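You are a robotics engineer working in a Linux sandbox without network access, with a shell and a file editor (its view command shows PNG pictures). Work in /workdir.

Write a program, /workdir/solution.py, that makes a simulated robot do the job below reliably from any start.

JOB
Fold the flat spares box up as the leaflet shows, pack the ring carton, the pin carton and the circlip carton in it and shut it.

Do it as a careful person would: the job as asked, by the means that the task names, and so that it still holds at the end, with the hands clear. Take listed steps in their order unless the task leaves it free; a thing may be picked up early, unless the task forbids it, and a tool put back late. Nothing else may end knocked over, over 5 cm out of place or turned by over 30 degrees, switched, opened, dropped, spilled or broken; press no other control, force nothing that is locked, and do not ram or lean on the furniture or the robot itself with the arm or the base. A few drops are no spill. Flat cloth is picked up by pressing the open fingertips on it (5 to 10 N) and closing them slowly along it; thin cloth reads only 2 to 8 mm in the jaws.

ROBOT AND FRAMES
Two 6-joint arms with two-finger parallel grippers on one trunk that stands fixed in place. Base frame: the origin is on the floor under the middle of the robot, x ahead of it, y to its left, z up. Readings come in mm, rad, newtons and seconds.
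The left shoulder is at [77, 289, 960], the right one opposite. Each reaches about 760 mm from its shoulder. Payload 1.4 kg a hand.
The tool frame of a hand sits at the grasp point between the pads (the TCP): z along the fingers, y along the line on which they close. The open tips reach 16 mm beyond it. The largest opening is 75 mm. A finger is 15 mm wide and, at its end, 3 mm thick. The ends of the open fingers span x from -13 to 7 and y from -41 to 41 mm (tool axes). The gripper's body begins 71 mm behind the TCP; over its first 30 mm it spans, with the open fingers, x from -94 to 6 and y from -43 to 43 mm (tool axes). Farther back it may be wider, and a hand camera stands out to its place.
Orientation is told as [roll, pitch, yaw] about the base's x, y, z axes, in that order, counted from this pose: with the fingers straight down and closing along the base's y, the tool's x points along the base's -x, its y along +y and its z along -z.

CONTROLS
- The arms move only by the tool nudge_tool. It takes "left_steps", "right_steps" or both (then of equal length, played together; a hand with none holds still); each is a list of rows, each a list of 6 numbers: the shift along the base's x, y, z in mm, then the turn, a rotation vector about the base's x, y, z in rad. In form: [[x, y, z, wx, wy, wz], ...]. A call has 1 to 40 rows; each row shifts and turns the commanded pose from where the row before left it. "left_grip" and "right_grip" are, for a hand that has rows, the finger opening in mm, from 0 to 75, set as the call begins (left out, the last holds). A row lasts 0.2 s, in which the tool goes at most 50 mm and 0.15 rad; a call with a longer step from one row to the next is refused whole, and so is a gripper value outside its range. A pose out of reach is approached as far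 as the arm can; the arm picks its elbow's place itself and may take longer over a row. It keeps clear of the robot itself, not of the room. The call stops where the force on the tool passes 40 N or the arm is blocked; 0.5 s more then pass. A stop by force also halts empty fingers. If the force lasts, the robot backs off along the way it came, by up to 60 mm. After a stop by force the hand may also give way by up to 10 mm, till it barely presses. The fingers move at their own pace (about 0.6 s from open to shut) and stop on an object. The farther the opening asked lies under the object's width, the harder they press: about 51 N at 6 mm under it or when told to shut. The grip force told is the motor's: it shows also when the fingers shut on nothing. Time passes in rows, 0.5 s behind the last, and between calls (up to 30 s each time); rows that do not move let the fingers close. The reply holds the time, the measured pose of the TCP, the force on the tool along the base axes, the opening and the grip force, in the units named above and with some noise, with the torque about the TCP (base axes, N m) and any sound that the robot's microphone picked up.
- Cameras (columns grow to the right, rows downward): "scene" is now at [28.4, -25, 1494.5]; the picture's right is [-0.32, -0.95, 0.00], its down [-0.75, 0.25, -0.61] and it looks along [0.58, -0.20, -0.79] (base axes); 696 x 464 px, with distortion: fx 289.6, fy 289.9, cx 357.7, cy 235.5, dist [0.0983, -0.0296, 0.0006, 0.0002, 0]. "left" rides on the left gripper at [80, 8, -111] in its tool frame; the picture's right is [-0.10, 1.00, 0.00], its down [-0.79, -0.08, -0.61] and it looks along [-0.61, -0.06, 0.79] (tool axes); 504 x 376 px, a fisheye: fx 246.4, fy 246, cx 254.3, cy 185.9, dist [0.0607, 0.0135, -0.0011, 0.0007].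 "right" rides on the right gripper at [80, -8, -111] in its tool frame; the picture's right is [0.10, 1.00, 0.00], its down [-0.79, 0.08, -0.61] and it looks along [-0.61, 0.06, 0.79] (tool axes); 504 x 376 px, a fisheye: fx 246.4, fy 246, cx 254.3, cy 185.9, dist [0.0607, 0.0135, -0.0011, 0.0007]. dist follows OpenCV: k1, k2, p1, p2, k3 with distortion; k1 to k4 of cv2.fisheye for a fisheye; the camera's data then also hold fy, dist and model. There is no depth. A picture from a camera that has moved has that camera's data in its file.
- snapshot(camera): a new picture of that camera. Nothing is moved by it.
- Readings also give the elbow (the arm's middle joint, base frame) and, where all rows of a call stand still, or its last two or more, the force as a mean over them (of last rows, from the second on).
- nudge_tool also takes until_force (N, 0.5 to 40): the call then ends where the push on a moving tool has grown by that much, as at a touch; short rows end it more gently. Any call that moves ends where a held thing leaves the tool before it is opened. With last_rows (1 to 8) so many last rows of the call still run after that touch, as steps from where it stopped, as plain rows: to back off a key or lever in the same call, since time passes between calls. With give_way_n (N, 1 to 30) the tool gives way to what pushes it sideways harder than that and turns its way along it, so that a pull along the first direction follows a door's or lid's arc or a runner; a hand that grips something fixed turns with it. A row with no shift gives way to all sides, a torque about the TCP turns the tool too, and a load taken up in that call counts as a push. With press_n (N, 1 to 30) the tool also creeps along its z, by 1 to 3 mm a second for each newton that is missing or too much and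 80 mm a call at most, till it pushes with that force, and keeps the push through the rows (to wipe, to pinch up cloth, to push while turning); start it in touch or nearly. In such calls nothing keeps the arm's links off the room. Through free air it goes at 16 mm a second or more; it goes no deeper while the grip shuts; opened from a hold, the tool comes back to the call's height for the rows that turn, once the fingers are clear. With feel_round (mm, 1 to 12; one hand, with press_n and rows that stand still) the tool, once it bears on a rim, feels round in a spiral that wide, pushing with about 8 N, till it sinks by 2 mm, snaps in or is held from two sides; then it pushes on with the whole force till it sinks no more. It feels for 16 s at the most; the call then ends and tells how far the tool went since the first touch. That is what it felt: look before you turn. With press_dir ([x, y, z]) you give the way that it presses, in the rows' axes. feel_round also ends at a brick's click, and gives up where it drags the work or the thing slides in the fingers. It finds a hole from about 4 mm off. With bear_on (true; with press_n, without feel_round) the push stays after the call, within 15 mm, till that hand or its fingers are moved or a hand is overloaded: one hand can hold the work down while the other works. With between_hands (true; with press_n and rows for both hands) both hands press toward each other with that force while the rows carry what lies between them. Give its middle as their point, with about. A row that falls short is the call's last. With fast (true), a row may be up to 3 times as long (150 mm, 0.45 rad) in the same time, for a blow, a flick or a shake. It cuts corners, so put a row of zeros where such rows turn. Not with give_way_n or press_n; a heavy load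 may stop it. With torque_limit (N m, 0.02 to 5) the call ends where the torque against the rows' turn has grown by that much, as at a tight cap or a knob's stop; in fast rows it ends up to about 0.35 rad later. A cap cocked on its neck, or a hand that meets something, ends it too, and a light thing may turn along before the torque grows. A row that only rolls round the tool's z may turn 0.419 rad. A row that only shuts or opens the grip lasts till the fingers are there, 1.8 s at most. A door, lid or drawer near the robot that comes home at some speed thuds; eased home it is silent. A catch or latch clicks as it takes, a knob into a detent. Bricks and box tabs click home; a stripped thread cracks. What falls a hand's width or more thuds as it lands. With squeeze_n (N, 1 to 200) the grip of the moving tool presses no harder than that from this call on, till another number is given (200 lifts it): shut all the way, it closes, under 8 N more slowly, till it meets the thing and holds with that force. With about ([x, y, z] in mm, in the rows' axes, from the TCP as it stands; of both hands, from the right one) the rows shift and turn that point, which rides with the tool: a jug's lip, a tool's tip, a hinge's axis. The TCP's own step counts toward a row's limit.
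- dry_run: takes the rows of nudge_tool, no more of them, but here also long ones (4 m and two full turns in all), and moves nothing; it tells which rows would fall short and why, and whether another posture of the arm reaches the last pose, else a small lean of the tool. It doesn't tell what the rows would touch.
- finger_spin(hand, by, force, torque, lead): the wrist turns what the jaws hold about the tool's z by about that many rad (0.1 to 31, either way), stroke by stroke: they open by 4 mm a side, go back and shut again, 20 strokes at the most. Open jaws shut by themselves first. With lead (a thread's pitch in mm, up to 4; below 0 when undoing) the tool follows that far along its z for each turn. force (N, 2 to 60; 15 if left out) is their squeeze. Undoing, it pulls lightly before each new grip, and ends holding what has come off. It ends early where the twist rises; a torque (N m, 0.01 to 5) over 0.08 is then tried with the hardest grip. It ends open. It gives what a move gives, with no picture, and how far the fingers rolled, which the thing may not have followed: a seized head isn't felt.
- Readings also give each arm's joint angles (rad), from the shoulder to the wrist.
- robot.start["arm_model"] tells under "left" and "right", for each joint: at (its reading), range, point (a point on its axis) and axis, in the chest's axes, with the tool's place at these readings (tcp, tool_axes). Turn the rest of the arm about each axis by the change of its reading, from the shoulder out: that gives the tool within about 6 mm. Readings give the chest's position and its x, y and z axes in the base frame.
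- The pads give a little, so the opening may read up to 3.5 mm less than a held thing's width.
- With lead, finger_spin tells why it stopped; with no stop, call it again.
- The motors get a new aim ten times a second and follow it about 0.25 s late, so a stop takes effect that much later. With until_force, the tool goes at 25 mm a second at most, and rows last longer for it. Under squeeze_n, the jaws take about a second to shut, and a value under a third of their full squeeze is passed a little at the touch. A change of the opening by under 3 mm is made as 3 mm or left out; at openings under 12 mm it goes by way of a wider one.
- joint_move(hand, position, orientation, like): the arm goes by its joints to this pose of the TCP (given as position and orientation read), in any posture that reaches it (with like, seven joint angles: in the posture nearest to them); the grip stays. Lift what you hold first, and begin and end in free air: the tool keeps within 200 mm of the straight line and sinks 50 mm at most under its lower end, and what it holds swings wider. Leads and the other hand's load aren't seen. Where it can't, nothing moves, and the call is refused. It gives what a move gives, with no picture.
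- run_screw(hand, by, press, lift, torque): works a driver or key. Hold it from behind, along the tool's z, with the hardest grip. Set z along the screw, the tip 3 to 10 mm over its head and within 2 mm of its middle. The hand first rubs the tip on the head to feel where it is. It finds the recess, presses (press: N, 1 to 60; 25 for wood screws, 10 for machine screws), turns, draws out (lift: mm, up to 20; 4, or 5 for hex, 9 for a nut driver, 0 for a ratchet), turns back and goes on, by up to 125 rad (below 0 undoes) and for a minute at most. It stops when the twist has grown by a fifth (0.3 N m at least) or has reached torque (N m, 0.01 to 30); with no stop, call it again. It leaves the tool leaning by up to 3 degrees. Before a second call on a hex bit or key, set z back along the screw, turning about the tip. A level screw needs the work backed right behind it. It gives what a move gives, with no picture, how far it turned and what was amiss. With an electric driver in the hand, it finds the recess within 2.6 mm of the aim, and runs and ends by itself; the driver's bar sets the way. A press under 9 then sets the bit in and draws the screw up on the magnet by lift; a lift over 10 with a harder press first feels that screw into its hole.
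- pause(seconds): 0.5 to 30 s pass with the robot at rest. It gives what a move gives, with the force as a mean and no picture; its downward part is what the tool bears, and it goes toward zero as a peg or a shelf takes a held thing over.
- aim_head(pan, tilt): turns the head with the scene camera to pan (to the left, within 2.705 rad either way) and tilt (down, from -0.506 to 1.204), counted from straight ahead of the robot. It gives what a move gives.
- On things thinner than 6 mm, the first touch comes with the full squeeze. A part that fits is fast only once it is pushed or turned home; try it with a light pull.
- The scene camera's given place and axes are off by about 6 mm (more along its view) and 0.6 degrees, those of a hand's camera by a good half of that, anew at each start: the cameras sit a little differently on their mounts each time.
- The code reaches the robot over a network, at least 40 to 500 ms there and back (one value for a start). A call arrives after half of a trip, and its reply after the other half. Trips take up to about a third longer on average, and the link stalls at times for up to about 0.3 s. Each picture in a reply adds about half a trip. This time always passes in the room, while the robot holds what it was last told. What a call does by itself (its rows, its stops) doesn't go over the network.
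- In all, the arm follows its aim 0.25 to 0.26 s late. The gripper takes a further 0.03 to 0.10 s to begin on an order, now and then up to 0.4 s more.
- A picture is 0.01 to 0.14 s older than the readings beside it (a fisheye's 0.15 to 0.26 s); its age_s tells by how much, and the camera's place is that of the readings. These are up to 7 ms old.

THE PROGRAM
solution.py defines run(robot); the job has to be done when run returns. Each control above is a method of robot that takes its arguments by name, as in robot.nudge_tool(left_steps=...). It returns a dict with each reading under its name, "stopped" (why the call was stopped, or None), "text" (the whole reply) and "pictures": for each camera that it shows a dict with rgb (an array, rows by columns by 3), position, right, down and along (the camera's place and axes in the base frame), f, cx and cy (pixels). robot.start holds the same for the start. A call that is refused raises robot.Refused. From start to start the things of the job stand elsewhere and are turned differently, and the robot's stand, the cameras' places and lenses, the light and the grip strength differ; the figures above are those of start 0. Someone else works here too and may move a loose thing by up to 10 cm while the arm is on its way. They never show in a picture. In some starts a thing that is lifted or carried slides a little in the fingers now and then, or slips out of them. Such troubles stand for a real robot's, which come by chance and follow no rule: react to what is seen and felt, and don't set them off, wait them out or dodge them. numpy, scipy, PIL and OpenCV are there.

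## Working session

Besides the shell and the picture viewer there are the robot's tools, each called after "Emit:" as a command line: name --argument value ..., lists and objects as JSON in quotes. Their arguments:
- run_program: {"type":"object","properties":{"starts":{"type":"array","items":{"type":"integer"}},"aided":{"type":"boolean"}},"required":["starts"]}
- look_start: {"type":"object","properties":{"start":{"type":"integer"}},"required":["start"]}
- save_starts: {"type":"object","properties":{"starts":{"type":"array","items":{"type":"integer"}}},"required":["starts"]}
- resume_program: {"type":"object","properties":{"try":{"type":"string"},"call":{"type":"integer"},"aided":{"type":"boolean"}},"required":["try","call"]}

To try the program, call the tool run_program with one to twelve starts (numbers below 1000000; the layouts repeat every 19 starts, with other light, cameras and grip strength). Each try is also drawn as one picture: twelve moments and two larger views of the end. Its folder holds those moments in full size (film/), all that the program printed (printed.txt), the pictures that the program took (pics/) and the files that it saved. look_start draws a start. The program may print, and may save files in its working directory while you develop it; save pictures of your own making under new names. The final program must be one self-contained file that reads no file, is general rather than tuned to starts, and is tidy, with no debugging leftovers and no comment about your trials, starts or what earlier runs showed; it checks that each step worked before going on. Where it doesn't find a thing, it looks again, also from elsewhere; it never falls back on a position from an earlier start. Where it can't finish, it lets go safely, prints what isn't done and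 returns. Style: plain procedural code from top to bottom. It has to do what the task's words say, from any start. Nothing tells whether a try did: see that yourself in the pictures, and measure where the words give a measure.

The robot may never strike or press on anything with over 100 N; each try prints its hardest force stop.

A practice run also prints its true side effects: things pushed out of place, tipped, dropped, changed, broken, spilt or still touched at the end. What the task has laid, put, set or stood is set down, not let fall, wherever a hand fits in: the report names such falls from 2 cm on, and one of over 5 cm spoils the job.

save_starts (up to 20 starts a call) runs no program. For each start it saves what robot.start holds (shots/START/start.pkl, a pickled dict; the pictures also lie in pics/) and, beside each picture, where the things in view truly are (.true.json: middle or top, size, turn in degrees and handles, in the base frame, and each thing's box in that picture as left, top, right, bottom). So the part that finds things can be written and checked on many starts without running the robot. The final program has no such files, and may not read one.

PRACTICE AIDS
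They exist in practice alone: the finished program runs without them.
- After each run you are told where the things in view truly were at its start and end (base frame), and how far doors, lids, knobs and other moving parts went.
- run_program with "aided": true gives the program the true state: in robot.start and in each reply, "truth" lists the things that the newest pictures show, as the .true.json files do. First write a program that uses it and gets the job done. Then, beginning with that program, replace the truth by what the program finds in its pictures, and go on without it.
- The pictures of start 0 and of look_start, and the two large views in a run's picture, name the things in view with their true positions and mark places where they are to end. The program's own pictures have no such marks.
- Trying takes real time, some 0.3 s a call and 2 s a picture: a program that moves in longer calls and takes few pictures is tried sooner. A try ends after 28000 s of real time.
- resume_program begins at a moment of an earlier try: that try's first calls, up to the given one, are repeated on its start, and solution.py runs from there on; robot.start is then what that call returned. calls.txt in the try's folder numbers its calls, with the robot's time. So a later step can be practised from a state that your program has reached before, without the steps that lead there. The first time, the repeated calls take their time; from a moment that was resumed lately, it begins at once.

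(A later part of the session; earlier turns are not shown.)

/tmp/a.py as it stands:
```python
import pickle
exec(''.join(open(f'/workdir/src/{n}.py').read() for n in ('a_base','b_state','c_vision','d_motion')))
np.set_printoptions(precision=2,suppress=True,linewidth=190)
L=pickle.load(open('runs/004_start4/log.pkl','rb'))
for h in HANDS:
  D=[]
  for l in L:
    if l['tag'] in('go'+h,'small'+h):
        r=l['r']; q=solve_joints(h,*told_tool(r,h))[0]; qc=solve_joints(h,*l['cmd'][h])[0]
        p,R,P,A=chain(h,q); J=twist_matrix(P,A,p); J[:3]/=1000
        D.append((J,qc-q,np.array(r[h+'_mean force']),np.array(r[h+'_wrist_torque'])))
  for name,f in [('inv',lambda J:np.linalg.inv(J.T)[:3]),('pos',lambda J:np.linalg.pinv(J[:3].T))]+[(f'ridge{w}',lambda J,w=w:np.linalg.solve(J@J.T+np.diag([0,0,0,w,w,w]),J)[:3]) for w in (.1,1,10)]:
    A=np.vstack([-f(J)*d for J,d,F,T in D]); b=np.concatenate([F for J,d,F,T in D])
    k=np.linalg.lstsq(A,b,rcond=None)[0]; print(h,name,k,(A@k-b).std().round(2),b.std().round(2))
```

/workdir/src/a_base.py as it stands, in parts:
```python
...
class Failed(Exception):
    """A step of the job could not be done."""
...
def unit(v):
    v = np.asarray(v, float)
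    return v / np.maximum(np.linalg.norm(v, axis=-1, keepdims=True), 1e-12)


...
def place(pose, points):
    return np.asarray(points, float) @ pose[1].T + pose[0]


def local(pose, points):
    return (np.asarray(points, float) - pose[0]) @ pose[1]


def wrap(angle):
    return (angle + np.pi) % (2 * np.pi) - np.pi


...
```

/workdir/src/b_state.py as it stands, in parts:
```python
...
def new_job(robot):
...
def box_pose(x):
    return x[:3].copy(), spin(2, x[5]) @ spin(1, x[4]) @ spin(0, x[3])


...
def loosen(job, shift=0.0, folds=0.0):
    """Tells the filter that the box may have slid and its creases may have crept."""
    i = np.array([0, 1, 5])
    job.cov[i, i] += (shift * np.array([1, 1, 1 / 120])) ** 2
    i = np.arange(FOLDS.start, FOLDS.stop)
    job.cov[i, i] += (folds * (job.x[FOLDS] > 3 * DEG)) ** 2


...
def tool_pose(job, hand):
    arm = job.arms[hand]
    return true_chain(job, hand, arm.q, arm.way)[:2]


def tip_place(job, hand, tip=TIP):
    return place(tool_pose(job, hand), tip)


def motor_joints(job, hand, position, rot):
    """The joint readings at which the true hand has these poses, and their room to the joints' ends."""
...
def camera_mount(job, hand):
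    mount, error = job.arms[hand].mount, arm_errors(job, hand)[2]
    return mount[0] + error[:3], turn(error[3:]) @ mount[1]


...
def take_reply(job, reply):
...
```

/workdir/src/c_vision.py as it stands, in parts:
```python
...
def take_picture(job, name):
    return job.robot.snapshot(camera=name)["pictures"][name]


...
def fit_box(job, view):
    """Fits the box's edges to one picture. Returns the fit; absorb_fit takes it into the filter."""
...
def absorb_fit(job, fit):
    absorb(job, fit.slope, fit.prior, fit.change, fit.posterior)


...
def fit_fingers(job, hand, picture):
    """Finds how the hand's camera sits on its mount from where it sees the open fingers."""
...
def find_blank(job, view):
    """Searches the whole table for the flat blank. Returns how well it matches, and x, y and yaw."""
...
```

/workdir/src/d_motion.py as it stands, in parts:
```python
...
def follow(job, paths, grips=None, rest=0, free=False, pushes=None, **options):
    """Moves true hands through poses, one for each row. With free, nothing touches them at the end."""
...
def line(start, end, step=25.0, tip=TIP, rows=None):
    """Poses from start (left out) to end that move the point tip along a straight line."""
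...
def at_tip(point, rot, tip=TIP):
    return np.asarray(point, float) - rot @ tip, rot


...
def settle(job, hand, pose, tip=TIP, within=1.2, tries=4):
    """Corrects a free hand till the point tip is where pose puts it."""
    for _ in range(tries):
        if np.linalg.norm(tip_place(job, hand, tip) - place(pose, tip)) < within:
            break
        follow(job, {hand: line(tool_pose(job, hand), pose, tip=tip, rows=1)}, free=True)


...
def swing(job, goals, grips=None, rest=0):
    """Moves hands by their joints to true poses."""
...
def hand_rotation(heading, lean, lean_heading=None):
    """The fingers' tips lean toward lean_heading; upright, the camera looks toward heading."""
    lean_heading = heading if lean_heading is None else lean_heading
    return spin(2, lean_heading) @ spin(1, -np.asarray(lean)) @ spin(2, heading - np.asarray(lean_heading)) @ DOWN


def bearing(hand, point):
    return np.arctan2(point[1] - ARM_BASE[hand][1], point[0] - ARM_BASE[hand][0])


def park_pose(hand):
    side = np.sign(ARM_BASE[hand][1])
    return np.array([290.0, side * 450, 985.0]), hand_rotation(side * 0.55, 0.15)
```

```bash
cd /workdir; sed -i "s/r\[h+'_mean force'\]/r.get(h+'_mean force',r[h+'_wrist_force'])/" /tmp/a.py; python3 /tmp/a.py
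```

```text
left inv [33.78 36.66 23.26  8.7   2.42  3.98] 1.19 2.86
left pos [ 40.32  33.71 126.53  22.1   28.81  66.89] 1.5 2.86
left ridge0.1 [35.98 41.01 35.52  9.79 10.23  6.34] 1.15 2.86
left ridge1 [33.73 39.3  82.8  16.79 52.15 20.08] 1.3 2.86
left ridge10 [ 36.06  34.72 119.84  21.53  29.56  62.05] 1.47 2.86
right inv [42.09 32.42  1.34 22.29 24.41 -6.07] 2.53 4.2
right pos [ 41.2   41.68 193.88  43.97 -10.56 -36.57] 2.61 4.2
right ridge0.1 [ 41.29  57.    57.     5.13  40.37 -10.18] 1.87 4.2
right ridge1 [ 33.8   50.07 131.65  28.81  33.13 -16.87] 2.48 4.2
right ridge10 [ 41.62  42.61 184.18  41.73 -15.18 -47.82] 2.59 4.2
```

```bash
cd /workdir; cat > src/z_dev.py <<'EOF'
# ---------------------------------------------------------------- DEV HARNESS
import pickle, copy, base64, time, traceback
np.set_printoptions(precision=1, suppress=True, linewidth=200)
DEV = SimpleNamespace(calls=0, log=[], truth={}, views=[], npic=0)


class Proxy:
    def __init__(self, robot):
        self._r = robot
        self.start = robot.start
        self.Refused = robot.Refused

    def __getattr__(self, name):
        f = getattr(self._r, name)

        def call(**kw):
            DEV.calls += 1
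            r = f(**kw)
            if name == 'snapshot':
                DEV.truth = {}
            for t in r.get('truth', []) or []:
                DEV.truth[t['name'].replace('flat spares box ', '')] = t
            DEV.log.append((DEV.calls, name, kw, {k: v for k, v in r.items() if k != 'pictures'}))
            if name != 'snapshot':
                extra = [l for l in r['text'].split('\n') if not l.startswith(('clock', 'left_', 'right_', 'chest', 'head pan', 'left joints', 'right joints'))]
                if extra:
                    print('   [%d]' % DEV.calls, ' | '.join(extra)[:260])
            return r
        return call


TRUE_NAMES = ['left side', 'left front ear', 'left back ear', 'right side', 'right front ear', 'right back ear', 'front wall', 'wall top', 'inner wall', 'back wall', 'lid', 'lid flap', 'left lid wing', 'right lid wing']
SHORT = ['s-', 'fe-', 'be-', 's+', 'fe+', 'be+', 'fr', 'rim', 'in', 'bk', 'lid', 'flp', 'w-', 'w+']


def frozen(job):
    return {k: copy.deepcopy(v) for k, v in vars(job).items() if k not in ('robot', 'reply')}


def show(job, label=''):
    t = DEV.truth
    s = '%4d %-14s' % (DEV.calls, label)
    s += ' box %.0f %.0f %.1f y%.1f' % (*job.x[:3], job.x[5] / DEG)
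    if 'flat spares box' in t:
        b = t['flat spares box']
        s += ' (%.0f %.0f %.0f y%.0f t%.0f)' % (*b['centre'], b['yaw'], b['tilt'])
    for n, k, a in zip(TRUE_NAMES, SHORT, job.x[FOLDS] / DEG):
        tr = t.get(n, {}).get('now')
        if abs(a) > 1 or (tr and abs(tr) > 1):
            s += ' %s %.0f' % (k, a) + ('/%.0f' % tr if tr is not None else '')
    print(s)


_new_view = new_view


def new_view(job, name, picture):
    ok, buf = cv2.imencode('.png', picture['rgb'])
    DEV.views.append((DEV.calls, name, {k: v for k, v in picture.items() if k != 'rgb'}, buf, frozen(job), dict(DEV.truth)))
    return _new_view(job, name, picture)


def ckpt(job, label):
    pickle.dump((DEV.calls, frozen(job)), open('ckpt_%s.pkl' % label, 'wb'))
    print('--- %s at call %d, clock %.0f' % (label, DEV.calls, job.reply.get('clock', 0)))


def dev_job(robot):
    robot = Proxy(robot)
    if RESUME is None:
        return new_job(robot), None
    label, blob = RESUME
    DEV.calls, state = pickle.loads(base64.b64decode(blob))
    return SimpleNamespace(robot=robot, reply=robot.start, **state), label


def run(robot):
    job, label = dev_job(robot)
    try:
        for name, step in DEV_STEPS:
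            if label is not None and name != label:
                continue
            label = None
            ckpt(job, name)
            step(job)
        ckpt(job, 'end')
    except Exception:
        traceback.print_exc(limit=-4, file=__import__('sys').stdout)
    finally:
        pickle.dump((DEV.log, DEV.views), open('log.pkl', 'wb'))
        print('\n' * 40 + 'done')
EOF
cat > build.py <<'EOF'
#!/usr/bin/env python3
"""build.py EXPERIMENT [RUN LABEL]: joins src/*.py and a dev script into solution.py"""
import sys,glob,base64,pickle
parts=[f for f in sorted(glob.glob('/workdir/src/[a-y]_*.py'))]
s=''.join(open(f).read() for f in parts)
if sys.argv[1]!='final':
    res='None'
    if len(sys.argv)>2:
        d=glob.glob(f'/workdir/runs/{int(sys.argv[2]):03d}_*')[0]
        b=open(f'{d}/ckpt_{sys.argv[3]}.pkl','rb').read()
        res=repr((sys.argv[4] if len(sys.argv)>4 else sys.argv[3],base64.b64encode(b).decode())); print('resume',d.split('/')[-1],'call',pickle.loads(b)[0])
    s+='\n\nRESUME = '+res+'\n'+open('/workdir/src/z_dev.py').read()+'\n\n'+open(f'/workdir/dev/{sys.argv[1]}.py').read()
open('/workdir/solution.py','w').write(s.rstrip()+'\n')
compile(s,'solution.py','exec')
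EOF
chmod +x build.py
cat > src/e_survey.py <<'EOF'
# ---------------------------------------------------------------- finding the blank

def in_box(job, point):
    return place(box_pose(job.x), point)


def box_heading(job, way):
    """Base-frame heading of a level direction of the box frame."""
    return job.x[5] + np.arctan2(way[1], way[0])


def look(job, name):
    """Takes a picture and corrects the filter by the box's edges in it."""
    view = new_view(job, name, take_picture(job, name))
    fit = fit_box(job, view)
    view.good = fit.count >= 25 and fit.share > 0.5
    if view.good:
        absorb_fit(job, fit)
    view.fit = fit
    return view


def aim_head(job, point):
    pan = np.arctan2(point[1], point[0])
    take_reply(job, job.robot.aim_head(pan=float(pan), tilt=1.0))


def locate_blank(job):
    swing(job, {hand: park_pose(hand) for hand in HANDS}, {hand: 75 for hand in HANDS})
    for pan in (0.2, -0.3, 0.7):
        aim_head(job, [1, np.tan(pan)])
        view = new_view(job, "scene", take_picture(job, "scene"))
        score, x, y, yaw = find_blank(job, view)
        if score < 0.5:
            continue
        job.x[[0, 1, 5]] = x, y, wrap(yaw)
        loosen(job, shift=12)
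        fit = fit_box(job, view)
        if fit.share > 0.6:
            absorb_fit(job, fit)
            return
    raise Failed("the flat box was not found")


def view_pose(job, hand, target, distance, heading, lean, lean_heading):
    """The hand's pose from which its camera sees target just clear of the fingertips."""
    rot = hand_rotation(heading, lean, lean_heading)
    eye, axes = camera_mount(job, hand)
    return np.asarray(target) - rot @ (eye + distance * unit(axes @ [0, -0.2, 1])), rot


def calibrate(job, hand):
    """Looks at the flat blank from several postures, which shows the arm's and the camera's errors."""
    middle = in_box(job, [0, 30, 0])
    toward = bearing(hand, middle)
    fingers = 0
    for twist, sideways, distance in ((0, 0, 300), (0.9, 0.3, 260), (-0.9, -0.3, 260), (0, 0, 235)):
        for lean in np.arange(0, 1.0, 0.1):
            tilt = np.hypot(lean, sideways)
            pose = view_pose(job, hand, middle, distance, toward + twist, tilt, toward + np.arctan2(sideways, lean))
            pose[0][2] = max(pose[0][2], job.x[2] + 75)
            if motor_joints(job, hand, *pose)[1] > 0.12:
                swing(job, {hand: pose}, rest=1)
                picture = take_picture(job, hand)
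                if fingers < 2:
                    fingers += fit_fingers(job, hand, picture)
                fit = fit_box(job, new_view(job, hand, picture))
                if fit.share > 0.6:
                    absorb_fit(job, fit)
                print(hand, "cal", round(lean, 1), fingers, round(fit.share, 2), fit.count, fit.change[20:23], fit.change[23:] / DEG)
                break
    swing(job, {hand: park_pose(hand)})


def survey(job):
    locate_blank(job)
    for hand in HANDS:
        calibrate(job, hand)


EOF
cat > dev/x1.py <<'EOF'
def tipbox(job,h): return local(box_pose(job.x),tip_place(job,h))
def rep(job,h,label):
    print('   ',label,h,'tip',tipbox(job,h),'F',job.reply[h+'_wrist_force'],'lag',((job.arms[h].aim-job.arms[h].q)*1000).round().astype(int))
def go_above(job,h,pt,rot,grip,height=60):
    swing(job,{h:at_tip(in_box(job,np.array(pt)+[0,0,height]),rot)},{h:grip},rest=1)
def hold(job):
    h='right'; pt=[-20,-45,1.5]; b=bearing(h,in_box(job,pt)); rot=hand_rotation(b,.7)
    go_above(job,h,pt,rot,0,30); look(job,h); 
    settle(job,h,at_tip(in_box(job,np.array(pt)+[0,0,12]),rot)); rep(job,h,'above')
    for f in (0,2,4,8,12):
        follow(job,{h:line(tool_pose(job,h),at_tip(in_box(job,pt),rot),5)},pushes={h:[0,0,-f]},rest=2); rep(job,h,'press %d'%f)
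def lift(job):
    h='left'; rot=hand_rotation(box_heading(job,[1,0]),.12)
    pt=np.array([158,20,-1.5])
    go_above(job,h,pt,rot,0,25); v=look(job,h); show(job,'look %.2f'%v.fit.share)
    settle(job,h,at_tip(in_box(job,pt+[0,0,10]),rot)); rep(job,h,'above')
    T=np.array([6,0,16.])
    def mv(pts,f,label):
        P=np.array([in_box(job,p) for p in pts]); R=np.repeat(rot[None],len(P),0)
        F=np.array(f,float)@box_pose(job.x)[1].T
        follow(job,{h:(P-rot@T,R)},pushes={h:F}); print('   ',label,local(box_pose(job.x),tip_place(job,h,T)),job.reply[h+'_wrist_force'])
    mv([[152,20,z] for z in (4,1,-1.5)],[0,0,-1],'down')
    mv([[u,20,-1.5] for u in (149,146,144.6)],[-2,0,-1],'in')
    look(job,h); show(job,'in')
    arc=lambda a,r=48.1:[96.5+r*np.cos(a*DEG),20,r*np.sin(a*DEG)-1.5]
    mv([arc(a) for a in (3,6,10,15,20)],[-2,0,0],'up'); look(job,h); show(job,'20')
    mv([arc(a,r) for a,r in ((28,47),(36,45),(45,42),(55,40),(65,38))],[-1,0,0],'up'); look(job,h); show(job,'65')
    for top in (90,120,145):
        mv([arc(a,38) for a in np.linspace(65,top,6)],[-.5,0,0],'up'); look(job,h); show(job,'top %d'%top)
        mv([arc(a,38) for a in np.linspace(top,30,6)],[0,0,0],'back'); look(job,h); show(job,'released')
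    take_reply(job,job.robot.pause(seconds=20)); look(job,h); show(job,'20 s later')
DEV_STEPS=[('survey',survey),('hold',hold),('lift',lift)]
EOF
./build.py x1
```

```text
(no output)
```

Emit:
run_program --starts '[4]' --aided true

```text
start 4: the program ran to its end; ended at 108 s after 59 calls; force stops 0; side effects: kit box is still touched; picture: runs/007_start4/film.png
truly, at the start (base frame, mm): flat spares box middle [372.0, 136.0, 741.0], turned 2.0 degrees; ring carton middle [448.0, -132.0, 749.0], turned 167.0 degrees; flat spares box inside top [372.0, 137.0, 743.0], turned 2.0 degrees; pin carton middle [535.0, -189.0, 750.0], turned -83.0 degrees; circlip carton middle [525.0, -75.0, 749.0], turned -74.0 degrees; flat spares box left side middle [251.0, 132.0, 741.0], turned to 0.0 degrees (shut 90.0, open 0.0); flat spares box left front ear middle [255.0, 34.0, 741.0], turned to -0.0 degrees (shut 90.0, open 0.0); flat spares box front wall middle [375.0, 40.0, 741.0], turned to -0.0 degrees (shut 90.0, open 0.0); flat spares box wall top middle [376.0, 13.0, 741.0], turned to -0.0 degrees (shut 90.0, open 0.0); flat spares box inner wall middle [377.0, -14.0, 741.0], turned to -0.0 degrees (shut 90.0, open 0.0); flat spares box left back ear middle [248.0, 227.0, 741.0], turned to 0.0 degrees (shut 90.0, open 0.0); flat spares box back wall middle [369.0, 231.0, 741.0], turned to -0.0 degrees (shut 90.0, open 0.0); flat spares box right side middle [492.0, 140.0, 741.0], turned to 0.0 degrees (shut 90.0, open 0.0); flat spares box right front ear middle [496.0, 42.0, 741.0], turned to -0.0 degrees (shut 90.0, open 0.0); flat spares box right back ear middle [489.0, 235.0, 741.0], turned to 0.0 degrees (shut 90.0, open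 0.0); flat spares box left lid wing middle [255.0, 321.0, 741.0], turned to 0.0 degrees (shut 90.0, open 0.0)
truly, at the end (base frame, mm): flat spares box middle [373.0, 138.0, 741.0], turned 2.0 degrees; ring carton middle [448.0, -132.0, 749.0], turned 167.0 degrees; flat spares box inside top [373.0, 139.0, 743.0], turned 2.0 degrees; pin carton middle [535.0, -189.0, 750.0], turned -83.0 degrees; circlip carton middle [525.0, -75.0, 749.0], turned -74.0 degrees; flat spares box right side middle [493.0, 143.0, 741.0], turned to 0.0 degrees (shut 90.0, open 0.0); flat spares box front wall middle [377.0, 42.0, 741.0], turned to 0.0 degrees (shut 90.0, open 0.0); flat spares box wall top middle [378.0, 15.0, 742.0], turned to -0.0 degrees (shut 90.0, open 0.0); flat spares box right back ear middle [489.0, 238.0, 741.0], turned to 0.0 degrees (shut 90.0, open 0.0); flat spares box inner wall middle [379.0, -12.0, 742.0], turned to -0.0 degrees (shut 90.0, open 0.0); flat spares box left front ear middle [256.0, 35.0, 742.0], turned to 0.0 degrees (shut 90.0, open 0.0); flat spares box left side middle [252.0, 133.0, 741.0], turned to 0.0 degrees (shut 90.0, open 0.0); flat spares box right front ear middle [497.0, 45.0, 742.0], turned to 0.0 degrees (shut 90.0, open 0.0); flat spares box back wall middle [369.0, 233.0, 741.0], turned to 0.0 degrees (shut 90.0, open 0.0); flat spares box right lid wing middle [475.0, 331.0, 742.0], turned to 0.0 degrees (shut 90.0, open 0.0); flat spares box left back ear middle [248.0, 228.0, 742.0], turned to 0.0 degrees (shut 90.0, open 0.0)
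truly, parts that move: flat spares box left side turns from 90 (shut) to 0 (open) degrees: 0 at the start, 0 to 0 on the way, 0 at the end; flat spares box left front ear turns from 90 (shut) to 0 (open) degrees: -0 at the start, -0 to -0 on the way, 0 at the end; flat spares box front wall turns from 90 (shut) to 0 (open) degrees: -0 at the start, -0 to -0 on the way, 0 at the end; flat spares box wall top turns from 90 (shut) to 0 (open) degrees: -0 at the start, -0 to -0 on the way, -0 at the end; flat spares box inner wall turns from 90 (shut) to 0 (open) degrees: -0 at the start, -0 to -0 on the way, -0 at the end; flat spares box left back ear turns from 90 (shut) to 0 (open) degrees: 0 at the start, 0 to 0 on the way, 0 at the end; flat spares box back wall turns from 90 (shut) to 0 (open) degrees: -0 at the start, -0 to -0 on the way, 0 at the end; flat spares box right side turns from 90 (shut) to 0 (open) degrees: 0 at the start, 0 to 7.1 on the way, 0 at the end
--- survey at call 0, clock 0
left cal 0.0 1 0.99 179 [ 3.7 -2.8 -5.4] [-3.9 -2.6 -1.5]
left cal 0.0 2 0.99 211 [-0.7  0.3 -0.3] [ 0.1  0.4 -0.2]
left cal 0.0 2 0.99 163 [-1.3 -1.4  1.2] [ 0.1 -0.2  0.5]
left cal 0.0 2 0.98 133 [-0.5  0.1 -0.1] [-0.1  0.2 -0.2]
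right cal 0.2 1 0.92 179 [ 5.3 -6.1 -0.7] [-0.6  0.4 -1.4]
right cal 0.2 2 0.97 153 [1.1 0.1 2.8] [-0.  -0.4  0.1]
right cal 0.2 2 0.98 207 [ 0.3 -1.2 -2.2] [0.1 0.3 0.3]
right cal 0.2 2 0.86 149 [-0.8 -0.3  0.4] [-0.2  0.  -0. ]
--- hold at call 21, clock 46
    above right tip [-20.4 -45.4  12.6] F [4.2, 4.6, -3.2] lag [ -1 -26  18  13  16  -8]
    press 0 right tip [-19.3 -44.4   5.2] F [-0.2, -0.7, 5.1] lag [ -1  34  12 -16  12  16]
    press 2 right tip [-20.  -44.    4.9] F [-3.9, -6.2, 7.4] lag [  2  45 -12  25   0  14]
    press 4 right tip [-19.8 -45.3   4.1] F [-4.9, -5.7, 8.9] lag [-1 56 -4 68  1 11]
    press 8 right tip [-20.9 -44.7   3.2] F [-3.5, -4.3, 11.8] lag [  2  77  11  94 -13  -4]
    press 12 right tip [-21.  -46.4   2.3] F [-3.6, -5.1, 16.2] lag [ -3 100  30 128 -12  -6]
--- lift at call 32, clock 62
  34 look 0.99      box 379 127 741.3 y1.2 (373 137 741 y2 t0)
    above left tip [158.2  19.8   9.4] F [-1.3, 1.4, -3.8] lag [ -1 -34  -3   5  -6  -7]
    down [149.4  20.7  -2.4] [-1.0, 0.7, 7.7]
    in [142.4  20.8  -1.7] [13.0, -3.3, -0.7]
  41 in             box 379 127 742.3 y1.2 (373 137 741 y2 t0)
    up [143.7  20.2   7.3] [12.1, -2.9, -4.5]
  43 20             box 379 127 742.3 y1.2 (373 137 741 y2 t0) s+ -0/7
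    up [102.9  23.4  30.9] [9.7, -3.9, -1.9]
  45 65             box 379 127 742.4 y1.2 (372 138 741 y2 t0)
    up [92.3 22.7 34.8] [9.7, -2.2, -1.5]
  47 top 90         box 379 127 742.4 y1.2 (372 138 741 y2 t0)
    back [127.9  20.2  17.6] [-11.8, 3.1, 0.4]
  49 released       box 379 127 742.6 y1.2 (372 138 741 y2 t0)
    up [71.5 22.4 30. ] [8.8, -1.8, -2.3]
  51 top 120        box 379 127 742.6 y1.2 (372 138 741 y2 t0)
    back [128.4  21.   16.6] [-11.3, 2.6, -0.8]
  53 released       box 379 127 742.7 y1.2 (372 138 741 y2 t0)
    up [56.4 23.7 19. ] [8.3, -2.0, -2.5]
  55 top 145        box 379 127 742.4 y1.2 (372 138 741 y2 t0)
    back [129.4  20.6  16. ] [-11.5, 3.2, 0.8]
  57 released       box 379 127 742.7 y1.3 (372 138 741 y2 t0)
  59 20 s later     box 379 126 743.0 y1.3 (373 138 741 y2 t0)
--- end at call 59, clock 108








































done
```

```bash
cd /workdir; cat > p <<'EOF'
#!/bin/bash
d=$(ls -d /workdir/runs/${1:-*}* | tail -1); echo $d; grep -v '^$' $d/printed.txt | cut -c1-${2:-230}
EOF
chmod +x p; ./p
```

```text
/workdir/runs/007_start4
--- survey at call 0, clock 0
left cal 0.0 1 0.99 179 [ 3.7 -2.8 -5.4] [-3.9 -2.6 -1.5]
left cal 0.0 2 0.99 211 [-0.7  0.3 -0.3] [ 0.1  0.4 -0.2]
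left cal 0.0 2 0.99 163 [-1.3 -1.4  1.2] [ 0.1 -0.2  0.5]
left cal 0.0 2 0.98 133 [-0.5  0.1 -0.1] [-0.1  0.2 -0.2]
right cal 0.2 1 0.92 179 [ 5.3 -6.1 -0.7] [-0.6  0.4 -1.4]
right cal 0.2 2 0.97 153 [1.1 0.1 2.8] [-0.  -0.4  0.1]
right cal 0.2 2 0.98 207 [ 0.3 -1.2 -2.2] [0.1 0.3 0.3]
right cal 0.2 2 0.86 149 [-0.8 -0.3  0.4] [-0.2  0.  -0. ]
--- hold at call 21, clock 46
    above right tip [-20.4 -45.4  12.6] F [4.2, 4.6, -3.2] lag [ -1 -26  18  13  16  -8]
    press 0 right tip [-19.3 -44.4   5.2] F [-0.2, -0.7, 5.1] lag [ -1  34  12 -16  12  16]
    press 2 right tip [-20.  -44.    4.9] F [-3.9, -6.2, 7.4] lag [  2  45 -12  25   0  14]
    press 4 right tip [-19.8 -45.3   4.1] F [-4.9, -5.7, 8.9] lag [-1 56 -4 68  1 11]
    press 8 right tip [-20.9 -44.7   3.2] F [-3.5, -4.3, 11.8] lag [  2  77  11  94 -13  -4]
    press 12 right tip [-21.  -46.4   2.3] F [-3.6, -5.1, 16.2] lag [ -3 100  30 128 -12  -6]
--- lift at call 32, clock 62
  34 look 0.99      box 379 127 741.3 y1.2 (373 137 741 y2 t0)
    above left tip [158.2  19.8   9.4] F [-1.3, 1.4, -3.8] lag [ -1 -34  -3   5  -6  -7]
    down [149.4  20.7  -2.4] [-1.0, 0.7, 7.7]
    in [142.4  20.8  -1.7] [13.0, -3.3, -0.7]
  41 in             box 379 127 742.3 y1.2 (373 137 741 y2 t0)
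    up [143.7  20.2   7.3] [12.1, -2.9, -4.5]
  43 20             box 379 127 742.3 y1.2 (373 137 741 y2 t0) s+ -0/7
    up [102.9  23.4  30.9] [9.7, -3.9, -1.9]
  45 65             box 379 127 742.4 y1.2 (372 138 741 y2 t0)
    up [92.3 22.7 34.8] [9.7, -2.2, -1.5]
  47 top 90         box 379 127 742.4 y1.2 (372 138 741 y2 t0)
    back [127.9  20.2  17.6] [-11.8, 3.1, 0.4]
  49 released       box 379 127 742.6 y1.2 (372 138 741 y2 t0)
    up [71.5 22.4 30. ] [8.8, -1.8, -2.3]
  51 top 120        box 379 127 742.6 y1.2 (372 138 741 y2 t0)
    back [128.4  21.   16.6] [-11.3, 2.6, -0.8]
  53 released       box 379 127 742.7 y1.2 (372 138 741 y2 t0)
    up [56.4 23.7 19. ] [8.3, -2.0, -2.5]
  55 top 145        box 379 127 742.4 y1.2 (372 138 741 y2 t0)
    back [129.4  20.6  16. ] [-11.5, 3.2, 0.8]
  57 released       box 379 127 742.7 y1.3 (372 138 741 y2 t0)
  59 20 s later     box 379 126 743.0 y1.3 (373 138 741 y2 t0)
--- end at call 59, clock 108
done
```

```bash
cd /workdir; python3 - <<'EOF'
s=open('src/z_dev.py').read()
s=s.replace("class Proxy:","""_out = open('out.txt', 'w')
_print = print


def print(*a, **k):
    _print(*a, file=_out, flush=True)


class Proxy:""").replace("traceback.print_exc(limit=-4, file=__import__('sys').stdout)","print(traceback.format_exc(limit=-4))").replace("        print('\\n' * 40 + 'done')\n","")
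open('src/z_dev.py','w').write(s)
s=open('dev/x1.py').read()
s=s.replace("[-2,0,-1]","[-5,0,-1]").replace("(3,6,10,15,20)],[-2,0,0]","(3,6,10,15,20)],[-5,0,0]").replace("(65,38))],[-1,0,0]","(65,38))],[[-5,0,0],[-4,0,0],[-3,0,0],[-2,0,0],[-1,0,0]]")
open('dev/x1.py','w').write(s)
EOF
sed -i 's/printed.txt/out.txt/' p; ./build.py x1 7 lift
```

```text
resume 007_start4 call 32
```

Emit:
resume_program --try "007_start4" --call 32 --aided true

```text
start 4: the program ran to its end; ended at 108 s after 27 calls; force stops 0; side effects: kit box is still touched; picture: runs/008_start4/film.png
truly, at the start (base frame, mm): flat spares box middle [372.0, 136.0, 741.0], turned 2.0 degrees; ring carton middle [448.0, -132.0, 749.0], turned 167.0 degrees; flat spares box inside top [372.0, 137.0, 743.0], turned 2.0 degrees; pin carton middle [535.0, -189.0, 750.0], turned -83.0 degrees; circlip carton middle [525.0, -75.0, 749.0], turned -74.0 degrees; flat spares box left side middle [251.0, 132.0, 741.0], turned to 0.0 degrees (shut 90.0, open 0.0); flat spares box left front ear middle [255.0, 34.0, 741.0], turned to -0.0 degrees (shut 90.0, open 0.0); flat spares box front wall middle [375.0, 40.0, 741.0], turned to -0.0 degrees (shut 90.0, open 0.0); flat spares box wall top middle [376.0, 13.0, 741.0], turned to -0.0 degrees (shut 90.0, open 0.0); flat spares box inner wall middle [377.0, -14.0, 741.0], turned to -0.0 degrees (shut 90.0, open 0.0); flat spares box left back ear middle [248.0, 227.0, 741.0], turned to 0.0 degrees (shut 90.0, open 0.0); flat spares box back wall middle [369.0, 231.0, 741.0], turned to -0.0 degrees (shut 90.0, open 0.0); flat spares box right side middle [492.0, 140.0, 741.0], turned to 0.0 degrees (shut 90.0, open 0.0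); flat spares box right front ear middle [496.0, 42.0, 741.0], turned to -0.0 degrees (shut 90.0, open 0.0); flat spares box right back ear middle [489.0, 235.0, 741.0], turned to 0.0 degrees (shut 90.0, open 0.0); flat spares box left lid wing middle [255.0, 321.0, 741.0], turned to 0.0 degrees (shut 90.0, open 0.0)
truly, at the end (base frame, mm): flat spares box middle [371.0, 139.0, 741.0], turned 3.0 degrees; ring carton middle [448.0, -132.0, 749.0], turned 167.0 degrees; flat spares box inside top [371.0, 141.0, 743.0], turned 3.0 degrees; pin carton middle [535.0, -189.0, 750.0], turned -83.0 degrees; circlip carton middle [525.0, -75.0, 749.0], turned -74.0 degrees; flat spares box right side middle [492.0, 146.0, 741.0], turned to 0.0 degrees (shut 90.0, open 0.0); flat spares box front wall middle [377.0, 43.0, 741.0], turned to 0.0 degrees (shut 90.0, open 0.0); flat spares box wall top middle [378.0, 16.0, 742.0], turned to -0.0 degrees (shut 90.0, open 0.0); flat spares box right back ear middle [486.0, 241.0, 742.0], turned to 0.0 degrees (shut 90.0, open 0.0); flat spares box inner wall middle [380.0, -11.0, 742.0], turned to -0.0 degrees (shut 90.0, open 0.0); flat spares box left front ear middle [256.0, 35.0, 742.0], turned to 0.0 degrees (shut 90.0, open 0.0); flat spares box left side middle [251.0, 132.0, 741.0], turned to 0.0 degrees (shut 90.0, open 0.0); flat spares box right front ear middle [497.0, 49.0, 742.0], turned to 0.0 degrees (shut 90.0, open 0.0); flat spares box back wall middle [366.0, 234.0, 741.0], turned to 0.0 degrees (shut 90.0, open 0.0); flat spares box right lid wing middle [470.0, 334.0, 742.0], turned to 0.0 degrees (shut 90.0, open 0.0); flat spares box left back ear middle [245.0, 227.0, 742.0], turned to 0.0 degrees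 (shut 90.0, open 0.0)
truly, parts that move: flat spares box left side turns from 90 (shut) to 0 (open) degrees: 0 at the start, 0 to 0 on the way, 0 at the end; flat spares box left front ear turns from 90 (shut) to 0 (open) degrees: -0 at the start, -0 to -0 on the way, 0 at the end; flat spares box front wall turns from 90 (shut) to 0 (open) degrees: -0 at the start, -0 to -0 on the way, 0 at the end; flat spares box wall top turns from 90 (shut) to 0 (open) degrees: -0 at the start, -0 to -0 on the way, -0 at the end; flat spares box inner wall turns from 90 (shut) to 0 (open) degrees: -0 at the start, -0 to -0 on the way, -0 at the end; flat spares box left back ear turns from 90 (shut) to 0 (open) degrees: 0 at the start, 0 to 0 on the way, 0 at the end; flat spares box back wall turns from 90 (shut) to 0 (open) degrees: -0 at the start, -0 to -0 on the way, 0 at the end; flat spares box right side turns from 90 (shut) to 0 (open) degrees: 0 at the start, 0 to 8 on the way, 0 at the end
```

```bash
cd /workdir; ./p
```

```text
/workdir/runs/008_start4
--- lift at call 32, clock 62
  34 look 1.00      box 379 127 741.4 y1.2 (373 137 741 y2 t0)
    above left tip [157.   19.7   7.8] F [-5.1, 1.9, -2.6] lag [ -1 -14  -8   5  10  16]
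    down [150.1  21.4  -0.9] [1.3, -0.7, 6.4]
    in [140.5  19.8   0.3] [14.6, -2.4, -1.1]
  41 in             box 379 127 742.1 y1.2 (373 137 741 y2 t0)
    up [141.5  22.    9.4] [16.6, -2.4, -3.0]
  43 20             box 379 127 742.1 y1.2 (371 138 741 y3 t0) s+ -0/8
    up [99.6 20.8 31.8] [9.8, -2.2, -1.5]
  45 65             box 379 127 742.1 y1.2 (371 139 741 y3 t0)
    up [91.3 21.7 33.9] [10.5, -2.5, -2.0]
  47 top 90         box 379 127 742.1 y1.2 (371 139 741 y3 t0)
    back [128.7  21.3  16.7] [-9.4, 2.8, 0.6]
  49 released       box 379 127 742.2 y1.3 (371 139 741 y3 t0)
    up [71.7 23.  28.9] [8.3, -2.7, -1.5]
  51 top 120        box 378 126 743.1 y1.3 (371 139 741 y3 t0)
    back [128.9  21.2  16.5] [-10.8, 2.8, 0.2]
  53 released       box 378 126 743.3 y1.3 (371 139 741 y3 t0)
    up [56.2 24.5 18.1] [7.4, -1.7, -3.0]
  55 top 145        box 378 126 743.7 y1.4 (371 139 741 y3 t0)
    back [130.   21.3  15.9] [-11.4, 2.3, 1.6]
  57 released       box 378 126 743.8 y1.4 (371 139 741 y3 t0)
  59 20 s later     box 378 126 744.0 y1.4 (371 139 741 y3 t0)
--- end at call 59, clock 108
```

```bash
cd /workdir; ls; ls src dev; wc -l src/*.py dev/*.py; cat build.py; cat p
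```

```text
build.py
dev
p
pics
runs
shots
solution.py
src
start0
dev:
errfit.py
exp1.py
exp2.py
exp3.py
fing.py
flatfit.py
geo.py
kin.py
lagfit.py
rect.py
refine.py
sil.py
x1.py

src:
a_base.py
b_state.py
c_vision.py
d_motion.py
e_survey.py
z_dev.py
  287 src/a_base.py
  163 src/b_state.py
  253 src/c_vision.py
  155 src/d_motion.py
   80 src/e_survey.py
   98 src/z_dev.py
   40 dev/errfit.py
   40 dev/exp1.py
   35 dev/exp2.py
   23 dev/exp3.py
   18 dev/fing.py
   61 dev/flatfit.py
   37 dev/geo.py
   32 dev/kin.py
   21 dev/lagfit.py
   15 dev/rect.py
   16 dev/refine.py
   41 dev/sil.py
   32 dev/x1.py
 1447 total
#!/usr/bin/env python3
"""build.py EXPERIMENT [RUN LABEL]: joins src/*.py and a dev script into solution.py"""
import sys,glob,base64,pickle
parts=[f for f in sorted(glob.glob('/workdir/src/[a-y]_*.py'))]
s=''.join(open(f).read() for f in parts)
if sys.argv[1]!='final':
    res='None'
    if len(sys.argv)>2:
        d=glob.glob(f'/workdir/runs/{int(sys.argv[2]):03d}_*')[0]
        b=open(f'{d}/ckpt_{sys.argv[3]}.pkl','rb').read()
        res=repr((sys.argv[4] if len(sys.argv)>4 else sys.argv[3],base64.b64encode(b).decode())); print('resume',d.split('/')[-1],'call',pickle.loads(b)[0])
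    s+='\n\nRESUME = '+res+'\n'+open('/workdir/src/z_dev.py').read()+'\n\n'+open(f'/workdir/dev/{sys.argv[1]}.py').read()
open('/workdir/solution.py','w').write(s.rstrip()+'\n')
compile(s,'solution.py','exec')
#!/bin/bash
d=$(ls -d /workdir/runs/${1:-*}* | tail -1); echo $d; grep -v '^$' $d/out.txt | cut -c1-${2:-230}
```

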